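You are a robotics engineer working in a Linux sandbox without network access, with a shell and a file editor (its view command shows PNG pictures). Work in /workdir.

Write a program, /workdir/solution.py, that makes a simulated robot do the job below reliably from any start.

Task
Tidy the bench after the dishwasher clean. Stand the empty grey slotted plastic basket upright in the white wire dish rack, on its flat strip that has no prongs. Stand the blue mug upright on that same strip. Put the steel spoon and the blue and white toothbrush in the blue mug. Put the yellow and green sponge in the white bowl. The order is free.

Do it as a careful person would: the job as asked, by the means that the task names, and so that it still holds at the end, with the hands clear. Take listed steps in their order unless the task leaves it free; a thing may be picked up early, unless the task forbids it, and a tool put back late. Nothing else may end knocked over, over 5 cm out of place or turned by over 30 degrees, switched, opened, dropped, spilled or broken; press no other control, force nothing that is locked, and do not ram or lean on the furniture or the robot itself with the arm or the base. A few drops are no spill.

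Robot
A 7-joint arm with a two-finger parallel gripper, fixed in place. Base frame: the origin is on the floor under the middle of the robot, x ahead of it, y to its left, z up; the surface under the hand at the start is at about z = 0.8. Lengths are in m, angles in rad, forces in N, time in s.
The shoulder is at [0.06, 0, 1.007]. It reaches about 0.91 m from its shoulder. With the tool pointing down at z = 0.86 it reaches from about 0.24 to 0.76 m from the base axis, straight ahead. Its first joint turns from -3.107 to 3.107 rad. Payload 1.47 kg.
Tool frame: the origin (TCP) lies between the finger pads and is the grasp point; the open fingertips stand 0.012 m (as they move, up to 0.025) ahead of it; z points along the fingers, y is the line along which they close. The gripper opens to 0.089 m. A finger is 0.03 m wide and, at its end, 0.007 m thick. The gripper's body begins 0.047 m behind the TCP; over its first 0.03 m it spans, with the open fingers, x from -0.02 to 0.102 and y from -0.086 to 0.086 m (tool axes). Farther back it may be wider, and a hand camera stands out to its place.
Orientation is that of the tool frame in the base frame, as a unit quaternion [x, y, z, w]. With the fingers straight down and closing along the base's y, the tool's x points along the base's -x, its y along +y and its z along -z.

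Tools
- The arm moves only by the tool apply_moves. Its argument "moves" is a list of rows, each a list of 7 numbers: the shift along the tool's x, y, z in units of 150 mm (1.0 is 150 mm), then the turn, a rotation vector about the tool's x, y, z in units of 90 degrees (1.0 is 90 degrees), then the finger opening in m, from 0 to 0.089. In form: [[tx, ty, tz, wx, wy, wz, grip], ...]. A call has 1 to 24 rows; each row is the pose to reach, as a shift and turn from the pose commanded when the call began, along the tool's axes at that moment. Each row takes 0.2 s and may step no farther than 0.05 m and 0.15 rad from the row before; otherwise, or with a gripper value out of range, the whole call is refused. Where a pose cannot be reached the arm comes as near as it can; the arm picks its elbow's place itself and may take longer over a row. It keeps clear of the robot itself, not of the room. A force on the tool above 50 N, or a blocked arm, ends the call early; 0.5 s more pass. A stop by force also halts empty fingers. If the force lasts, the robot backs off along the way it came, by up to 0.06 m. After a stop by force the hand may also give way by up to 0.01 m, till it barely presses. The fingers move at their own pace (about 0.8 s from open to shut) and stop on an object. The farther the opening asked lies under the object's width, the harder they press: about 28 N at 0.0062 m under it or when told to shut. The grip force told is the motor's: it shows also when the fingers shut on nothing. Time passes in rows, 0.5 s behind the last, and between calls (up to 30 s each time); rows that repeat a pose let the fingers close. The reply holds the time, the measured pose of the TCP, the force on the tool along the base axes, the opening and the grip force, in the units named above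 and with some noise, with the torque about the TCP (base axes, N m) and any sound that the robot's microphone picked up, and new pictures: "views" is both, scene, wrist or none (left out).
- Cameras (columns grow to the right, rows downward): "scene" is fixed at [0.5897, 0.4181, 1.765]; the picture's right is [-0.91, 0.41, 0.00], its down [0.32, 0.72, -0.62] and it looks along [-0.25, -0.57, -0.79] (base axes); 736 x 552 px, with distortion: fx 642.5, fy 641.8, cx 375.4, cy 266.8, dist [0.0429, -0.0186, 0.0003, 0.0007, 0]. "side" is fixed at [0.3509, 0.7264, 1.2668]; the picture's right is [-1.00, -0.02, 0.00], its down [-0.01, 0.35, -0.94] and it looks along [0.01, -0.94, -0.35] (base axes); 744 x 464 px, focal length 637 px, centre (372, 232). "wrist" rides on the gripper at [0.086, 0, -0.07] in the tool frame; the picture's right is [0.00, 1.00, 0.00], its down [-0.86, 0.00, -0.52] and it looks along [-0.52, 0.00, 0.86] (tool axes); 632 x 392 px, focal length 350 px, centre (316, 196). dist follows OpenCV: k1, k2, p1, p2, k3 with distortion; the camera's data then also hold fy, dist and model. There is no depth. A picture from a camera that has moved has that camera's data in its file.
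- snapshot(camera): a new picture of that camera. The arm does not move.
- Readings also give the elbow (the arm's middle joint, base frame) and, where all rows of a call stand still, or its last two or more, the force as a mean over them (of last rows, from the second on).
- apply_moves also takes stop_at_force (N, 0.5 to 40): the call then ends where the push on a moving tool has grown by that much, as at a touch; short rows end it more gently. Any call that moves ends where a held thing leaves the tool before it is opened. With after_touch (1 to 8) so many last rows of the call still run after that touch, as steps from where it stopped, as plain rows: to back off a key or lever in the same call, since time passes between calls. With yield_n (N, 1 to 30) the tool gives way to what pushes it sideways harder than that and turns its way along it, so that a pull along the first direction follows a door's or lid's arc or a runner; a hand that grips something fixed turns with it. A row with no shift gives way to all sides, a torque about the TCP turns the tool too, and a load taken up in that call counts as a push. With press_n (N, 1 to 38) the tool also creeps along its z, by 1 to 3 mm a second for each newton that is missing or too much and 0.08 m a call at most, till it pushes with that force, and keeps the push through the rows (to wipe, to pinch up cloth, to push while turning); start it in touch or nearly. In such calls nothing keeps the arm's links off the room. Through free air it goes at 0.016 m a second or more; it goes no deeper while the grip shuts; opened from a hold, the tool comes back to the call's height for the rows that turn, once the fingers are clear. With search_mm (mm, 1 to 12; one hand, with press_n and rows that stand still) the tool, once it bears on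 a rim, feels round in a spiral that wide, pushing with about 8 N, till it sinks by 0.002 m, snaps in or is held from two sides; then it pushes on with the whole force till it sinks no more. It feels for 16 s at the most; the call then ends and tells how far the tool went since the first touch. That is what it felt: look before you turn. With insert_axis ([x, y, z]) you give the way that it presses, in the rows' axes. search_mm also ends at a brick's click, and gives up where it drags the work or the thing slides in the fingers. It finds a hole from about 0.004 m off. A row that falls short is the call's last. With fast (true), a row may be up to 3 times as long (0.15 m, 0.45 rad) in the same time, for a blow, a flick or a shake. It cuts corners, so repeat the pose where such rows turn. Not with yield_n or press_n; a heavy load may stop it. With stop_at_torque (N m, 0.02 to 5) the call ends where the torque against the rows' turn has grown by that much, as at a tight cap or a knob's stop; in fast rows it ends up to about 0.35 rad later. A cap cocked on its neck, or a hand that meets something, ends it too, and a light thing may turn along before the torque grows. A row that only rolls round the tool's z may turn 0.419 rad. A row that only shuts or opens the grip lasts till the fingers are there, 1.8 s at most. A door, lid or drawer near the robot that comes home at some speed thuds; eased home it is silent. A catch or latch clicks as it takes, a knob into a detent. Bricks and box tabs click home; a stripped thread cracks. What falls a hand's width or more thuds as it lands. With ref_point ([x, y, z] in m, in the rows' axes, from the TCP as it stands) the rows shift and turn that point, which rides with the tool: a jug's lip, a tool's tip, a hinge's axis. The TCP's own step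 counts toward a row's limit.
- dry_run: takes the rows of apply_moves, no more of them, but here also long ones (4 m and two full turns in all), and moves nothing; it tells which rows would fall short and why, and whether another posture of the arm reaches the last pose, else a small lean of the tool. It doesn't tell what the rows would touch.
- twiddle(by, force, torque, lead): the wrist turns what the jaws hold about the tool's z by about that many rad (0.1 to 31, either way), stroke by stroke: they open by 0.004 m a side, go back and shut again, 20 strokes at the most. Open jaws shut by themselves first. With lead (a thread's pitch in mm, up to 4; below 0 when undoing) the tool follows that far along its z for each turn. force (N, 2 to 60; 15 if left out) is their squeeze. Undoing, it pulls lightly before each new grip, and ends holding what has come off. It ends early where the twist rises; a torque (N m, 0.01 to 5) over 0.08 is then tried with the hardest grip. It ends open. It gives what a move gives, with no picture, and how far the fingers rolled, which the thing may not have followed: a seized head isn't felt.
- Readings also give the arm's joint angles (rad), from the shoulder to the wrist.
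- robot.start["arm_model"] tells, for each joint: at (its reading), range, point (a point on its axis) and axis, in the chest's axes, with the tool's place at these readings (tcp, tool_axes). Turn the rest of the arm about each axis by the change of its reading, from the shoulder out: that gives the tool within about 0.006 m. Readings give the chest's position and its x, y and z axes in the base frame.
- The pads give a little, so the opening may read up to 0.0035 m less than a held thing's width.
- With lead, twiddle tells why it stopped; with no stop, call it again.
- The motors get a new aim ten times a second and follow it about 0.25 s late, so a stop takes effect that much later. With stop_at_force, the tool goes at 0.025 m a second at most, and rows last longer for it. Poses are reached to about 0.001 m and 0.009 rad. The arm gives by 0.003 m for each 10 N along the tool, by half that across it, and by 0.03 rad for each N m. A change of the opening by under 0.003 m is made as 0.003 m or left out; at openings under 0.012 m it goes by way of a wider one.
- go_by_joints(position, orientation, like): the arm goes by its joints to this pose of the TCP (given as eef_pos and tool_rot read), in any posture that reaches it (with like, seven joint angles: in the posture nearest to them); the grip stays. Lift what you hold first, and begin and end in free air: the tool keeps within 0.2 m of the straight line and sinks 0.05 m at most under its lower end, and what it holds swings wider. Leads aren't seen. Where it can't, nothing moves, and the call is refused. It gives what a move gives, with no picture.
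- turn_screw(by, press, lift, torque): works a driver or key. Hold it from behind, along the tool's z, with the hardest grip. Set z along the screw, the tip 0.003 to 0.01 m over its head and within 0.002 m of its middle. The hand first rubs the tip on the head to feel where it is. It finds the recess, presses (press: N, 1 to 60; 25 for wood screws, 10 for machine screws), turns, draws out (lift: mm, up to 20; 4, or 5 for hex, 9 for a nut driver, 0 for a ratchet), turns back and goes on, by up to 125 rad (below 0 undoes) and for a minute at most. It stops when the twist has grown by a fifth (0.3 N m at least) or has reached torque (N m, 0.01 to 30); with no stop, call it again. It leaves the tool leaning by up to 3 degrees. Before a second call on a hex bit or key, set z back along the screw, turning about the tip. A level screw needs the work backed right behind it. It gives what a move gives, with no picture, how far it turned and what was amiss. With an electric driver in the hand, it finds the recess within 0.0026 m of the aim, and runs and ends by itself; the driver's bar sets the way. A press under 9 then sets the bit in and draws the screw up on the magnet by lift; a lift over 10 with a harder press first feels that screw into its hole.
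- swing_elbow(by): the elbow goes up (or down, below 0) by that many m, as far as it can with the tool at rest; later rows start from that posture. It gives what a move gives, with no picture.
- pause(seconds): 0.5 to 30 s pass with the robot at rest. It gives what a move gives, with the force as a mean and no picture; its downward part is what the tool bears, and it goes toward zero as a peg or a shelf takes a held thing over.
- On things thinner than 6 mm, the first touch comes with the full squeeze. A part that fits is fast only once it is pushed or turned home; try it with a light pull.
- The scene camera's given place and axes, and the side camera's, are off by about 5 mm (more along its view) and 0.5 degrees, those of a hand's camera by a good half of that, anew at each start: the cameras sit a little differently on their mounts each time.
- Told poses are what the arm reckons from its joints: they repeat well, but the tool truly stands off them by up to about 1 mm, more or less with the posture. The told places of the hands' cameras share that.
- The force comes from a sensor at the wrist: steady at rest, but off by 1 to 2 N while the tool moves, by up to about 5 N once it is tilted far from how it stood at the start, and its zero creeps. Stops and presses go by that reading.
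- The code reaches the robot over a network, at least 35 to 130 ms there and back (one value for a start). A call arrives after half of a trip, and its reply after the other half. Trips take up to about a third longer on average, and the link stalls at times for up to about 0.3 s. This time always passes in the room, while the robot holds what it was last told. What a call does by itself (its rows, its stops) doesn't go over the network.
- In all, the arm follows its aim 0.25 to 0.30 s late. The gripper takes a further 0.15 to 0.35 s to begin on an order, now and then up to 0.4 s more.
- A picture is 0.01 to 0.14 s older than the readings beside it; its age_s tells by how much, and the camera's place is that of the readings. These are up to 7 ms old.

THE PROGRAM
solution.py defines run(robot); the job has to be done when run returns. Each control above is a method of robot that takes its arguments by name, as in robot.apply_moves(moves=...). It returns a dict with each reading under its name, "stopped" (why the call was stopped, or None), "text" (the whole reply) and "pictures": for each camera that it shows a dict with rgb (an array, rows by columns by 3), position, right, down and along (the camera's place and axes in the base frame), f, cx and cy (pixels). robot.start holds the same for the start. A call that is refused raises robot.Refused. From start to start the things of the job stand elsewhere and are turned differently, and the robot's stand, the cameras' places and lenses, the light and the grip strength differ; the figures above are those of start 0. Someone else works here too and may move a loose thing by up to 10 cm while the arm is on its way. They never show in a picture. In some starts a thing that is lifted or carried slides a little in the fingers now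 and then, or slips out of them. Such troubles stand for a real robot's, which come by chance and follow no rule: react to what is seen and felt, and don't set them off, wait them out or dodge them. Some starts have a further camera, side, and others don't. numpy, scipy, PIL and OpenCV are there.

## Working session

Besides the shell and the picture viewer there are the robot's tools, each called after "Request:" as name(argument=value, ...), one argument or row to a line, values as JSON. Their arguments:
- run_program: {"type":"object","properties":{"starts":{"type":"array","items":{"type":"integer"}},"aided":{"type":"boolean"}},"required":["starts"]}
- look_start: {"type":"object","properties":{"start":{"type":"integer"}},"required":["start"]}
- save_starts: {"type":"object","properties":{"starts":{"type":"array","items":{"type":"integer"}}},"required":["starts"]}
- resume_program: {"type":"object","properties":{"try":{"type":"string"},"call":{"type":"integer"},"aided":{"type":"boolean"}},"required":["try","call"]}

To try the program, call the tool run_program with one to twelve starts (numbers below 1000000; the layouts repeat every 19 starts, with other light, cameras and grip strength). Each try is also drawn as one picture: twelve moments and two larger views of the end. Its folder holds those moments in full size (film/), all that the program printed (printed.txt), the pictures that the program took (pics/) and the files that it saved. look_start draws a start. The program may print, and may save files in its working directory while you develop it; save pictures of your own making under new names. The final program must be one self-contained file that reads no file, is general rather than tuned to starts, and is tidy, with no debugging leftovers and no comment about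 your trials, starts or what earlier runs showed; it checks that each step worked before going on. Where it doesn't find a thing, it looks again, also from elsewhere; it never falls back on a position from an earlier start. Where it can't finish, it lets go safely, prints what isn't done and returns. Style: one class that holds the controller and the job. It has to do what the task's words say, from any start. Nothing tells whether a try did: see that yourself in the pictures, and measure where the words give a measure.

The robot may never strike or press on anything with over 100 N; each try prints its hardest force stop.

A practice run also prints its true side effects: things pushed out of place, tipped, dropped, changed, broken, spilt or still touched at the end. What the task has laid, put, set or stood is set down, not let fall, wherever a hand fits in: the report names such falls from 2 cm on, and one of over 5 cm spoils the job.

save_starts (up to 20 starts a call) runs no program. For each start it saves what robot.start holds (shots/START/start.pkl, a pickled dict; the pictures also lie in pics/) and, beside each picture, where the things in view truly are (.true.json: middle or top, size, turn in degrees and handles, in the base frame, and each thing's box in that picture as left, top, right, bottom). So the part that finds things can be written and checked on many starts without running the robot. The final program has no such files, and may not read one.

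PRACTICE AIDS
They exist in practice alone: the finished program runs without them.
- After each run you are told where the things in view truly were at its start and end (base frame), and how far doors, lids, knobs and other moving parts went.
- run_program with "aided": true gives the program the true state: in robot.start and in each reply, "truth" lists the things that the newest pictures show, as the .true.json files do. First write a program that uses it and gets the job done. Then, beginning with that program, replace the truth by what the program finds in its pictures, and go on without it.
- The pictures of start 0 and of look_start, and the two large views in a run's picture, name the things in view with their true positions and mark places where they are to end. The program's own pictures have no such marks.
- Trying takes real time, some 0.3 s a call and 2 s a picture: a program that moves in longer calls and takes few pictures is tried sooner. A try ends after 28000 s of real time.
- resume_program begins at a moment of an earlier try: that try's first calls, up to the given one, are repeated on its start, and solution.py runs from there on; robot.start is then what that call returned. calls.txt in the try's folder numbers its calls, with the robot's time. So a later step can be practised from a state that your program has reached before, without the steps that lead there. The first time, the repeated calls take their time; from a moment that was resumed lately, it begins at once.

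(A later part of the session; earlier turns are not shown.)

View /workdir/tmp/s175_end.png

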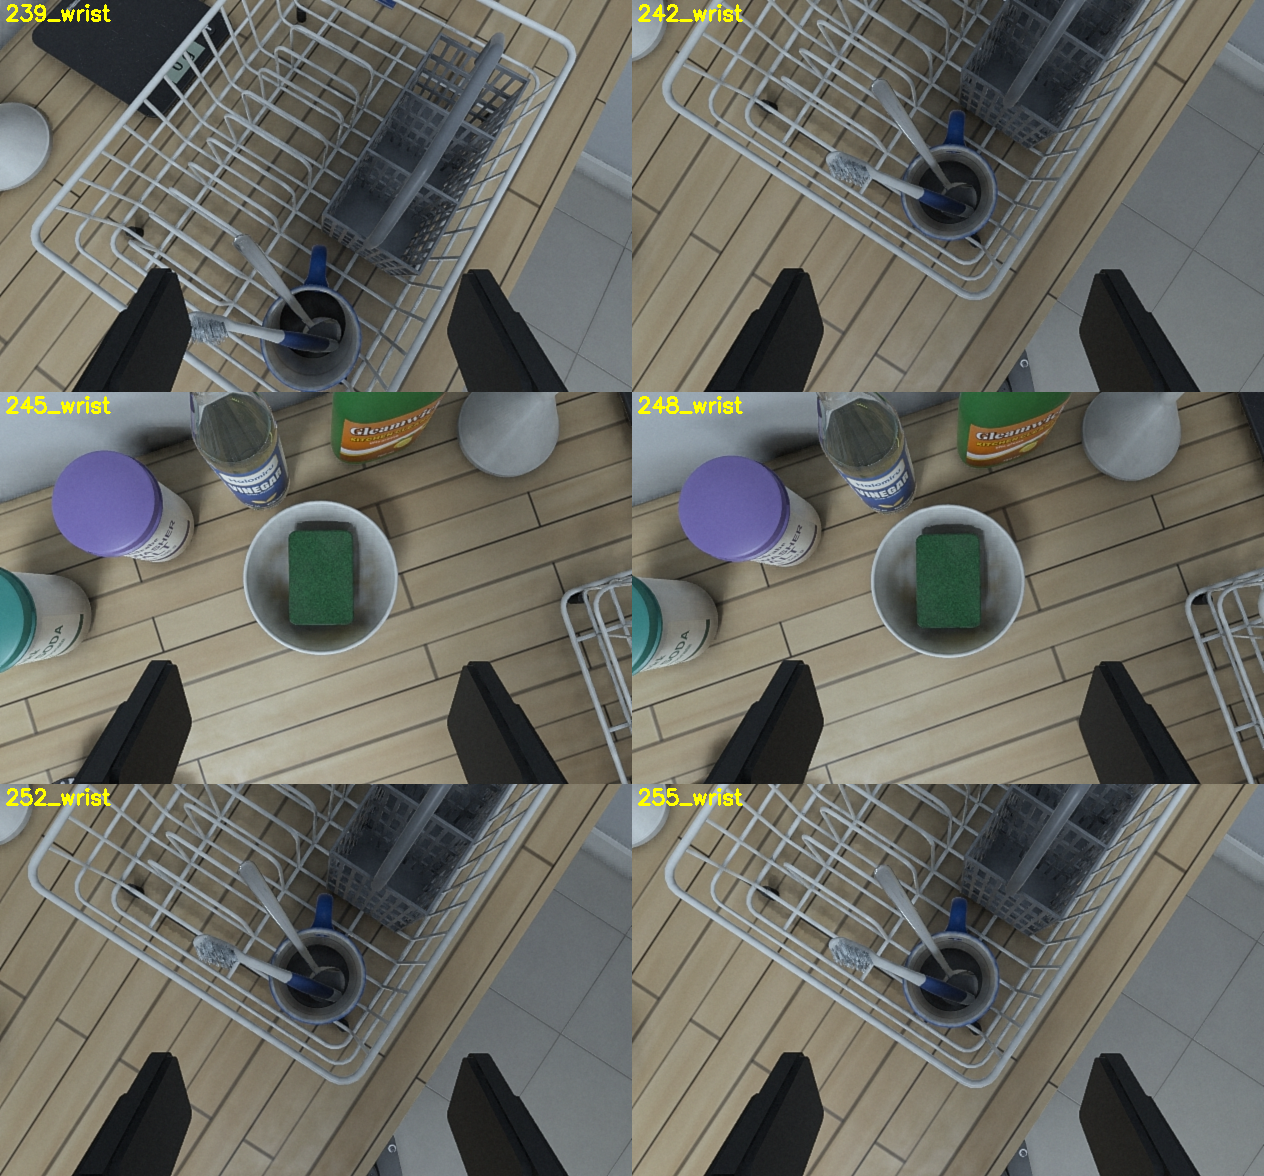

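View /workdir/runs/056_start175/film/11_414s.png

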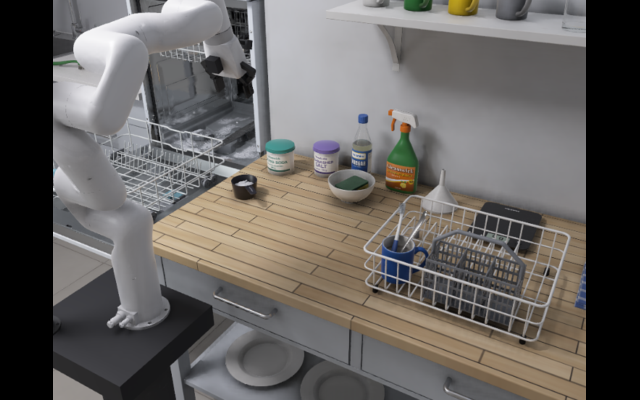

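```bash
cd /workdir; python3 - <<'E'
import cv2,glob,numpy as np
ims=[]
for d in sorted(glob.glob('runs/056_start*')):
    f=sorted(glob.glob(d+'/pics/*_wrist.png'))[-1]
    im=cv2.resize(cv2.imread(f),(474,294)); cv2.putText(im,d[-3:],(5,22),0,.8,(0,255,255),2); ims.append(im)
cv2.imwrite('tmp/end056.png',np.vstack([np.hstack(ims[i:i+3]) for i in range(0,12,3)]))
E
for p in 170:18 172:144 174:117 175:18 175:131 176:20 176:127; do s=${p%:*}; c=${p#*:}; echo "== $s $c: $(sed -n "$((c+1)),$((c+9))p" runs/056_start$s/calls.txt | awk '{print $4}' | tr '\n' ' ')"; done; head -3 runs/056_start170/calls.txt; ls runs/056_start170/pics | head -12; cat runs/056_start170/pics/$(ls runs/056_start170/pics | grep wrist.json | sed -n 3p) | head -c 700
```

```text
== 170 18: apply_moves apply_moves apply_moves apply_moves apply_moves snapshot apply_moves apply_moves snapshot 
== 172 144: apply_moves apply_moves apply_moves apply_moves apply_moves snapshot apply_moves apply_moves snapshot 
== 174 117: apply_moves apply_moves apply_moves apply_moves apply_moves snapshot apply_moves apply_moves snapshot 
== 175 18: apply_moves apply_moves apply_moves apply_moves go_by_joints apply_moves snapshot apply_moves apply_moves 
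== 175 131: apply_moves apply_moves apply_moves apply_moves go_by_joints apply_moves snapshot apply_moves apply_moves 
== 176 20: apply_moves apply_moves apply_moves apply_moves go_by_joints apply_moves snapshot apply_moves apply_moves 
== 176 127: apply_moves apply_moves apply_moves apply_moves go_by_joints apply_moves snapshot apply_moves apply_moves 
1 15.8 s go_by_joints
2 20.1 s apply_moves
3 21.5 s go_by_joints
000_scene.json
000_scene.png
000_side.json
000_side.png
000_wrist.json
000_wrist.png
007_wrist.json
007_wrist.png
008_scene.json
008_scene.png
011_wrist.json
011_wrist.png
{"position": [0.5186, -0.2556, 1.2056], "right": [-0.4837, -0.8753, 0.0015], "down": [-0.8753, 0.4837, 0.0028], "along": [-0.0032, 0.0001, -1.0], "f": 349.9, "cx": 316.0, "cy": 196.0, "age_s": 0.023}
```

View /workdir/tmp/end056.png

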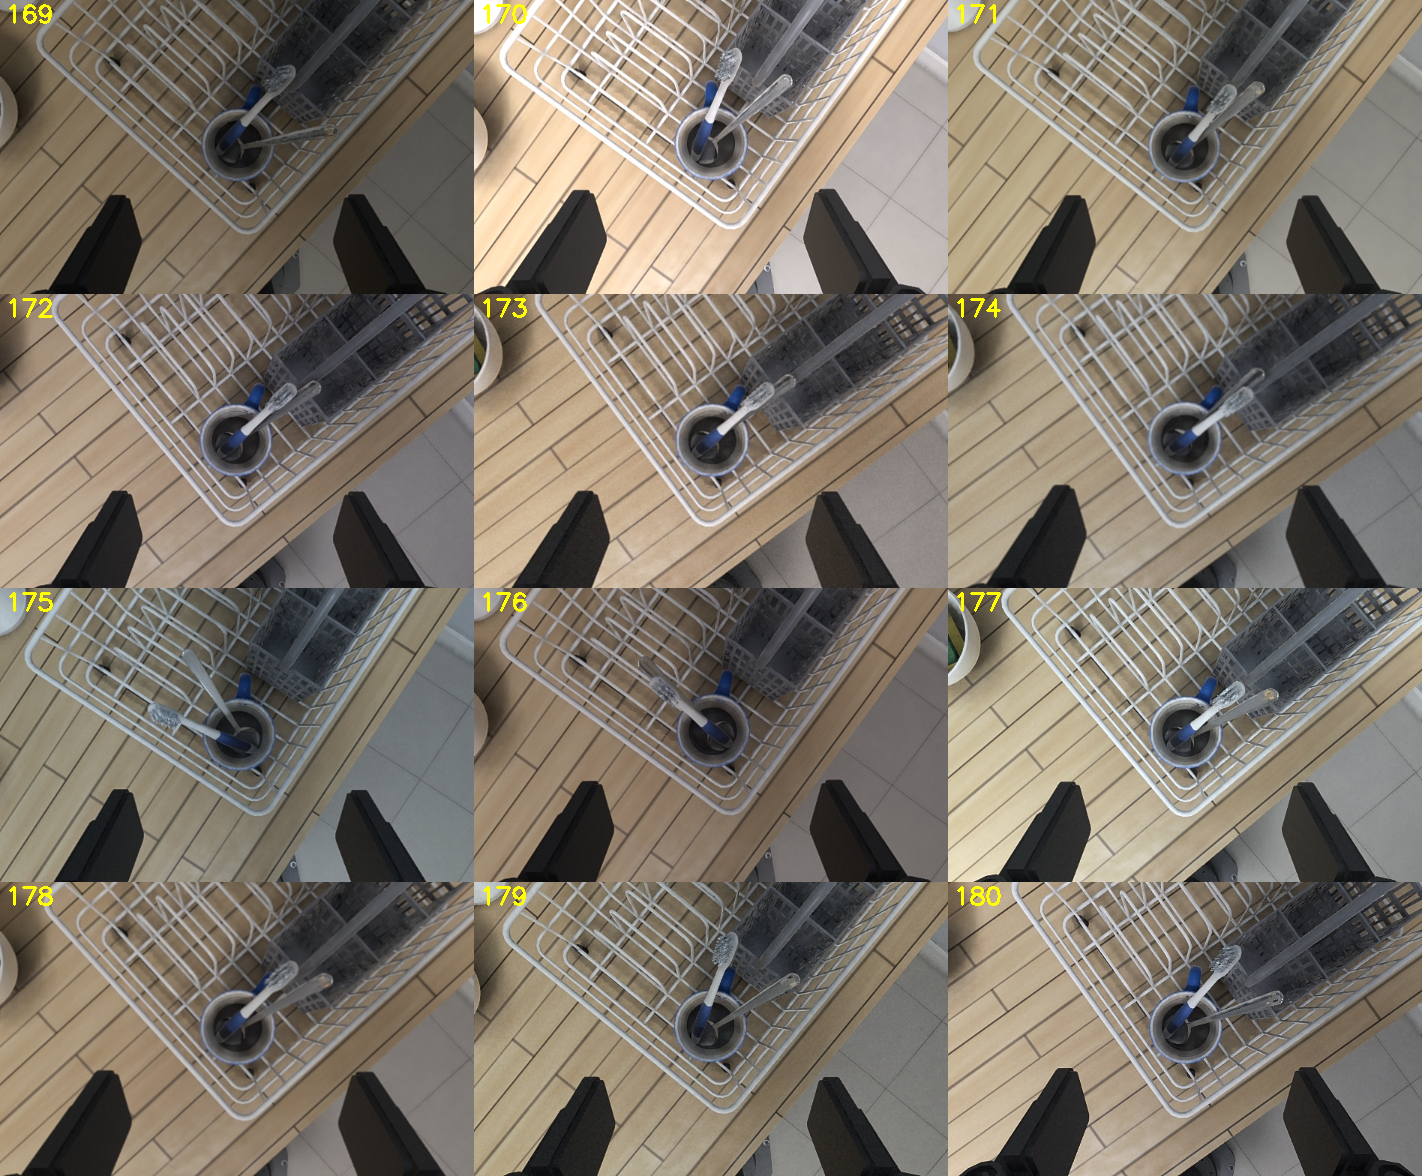

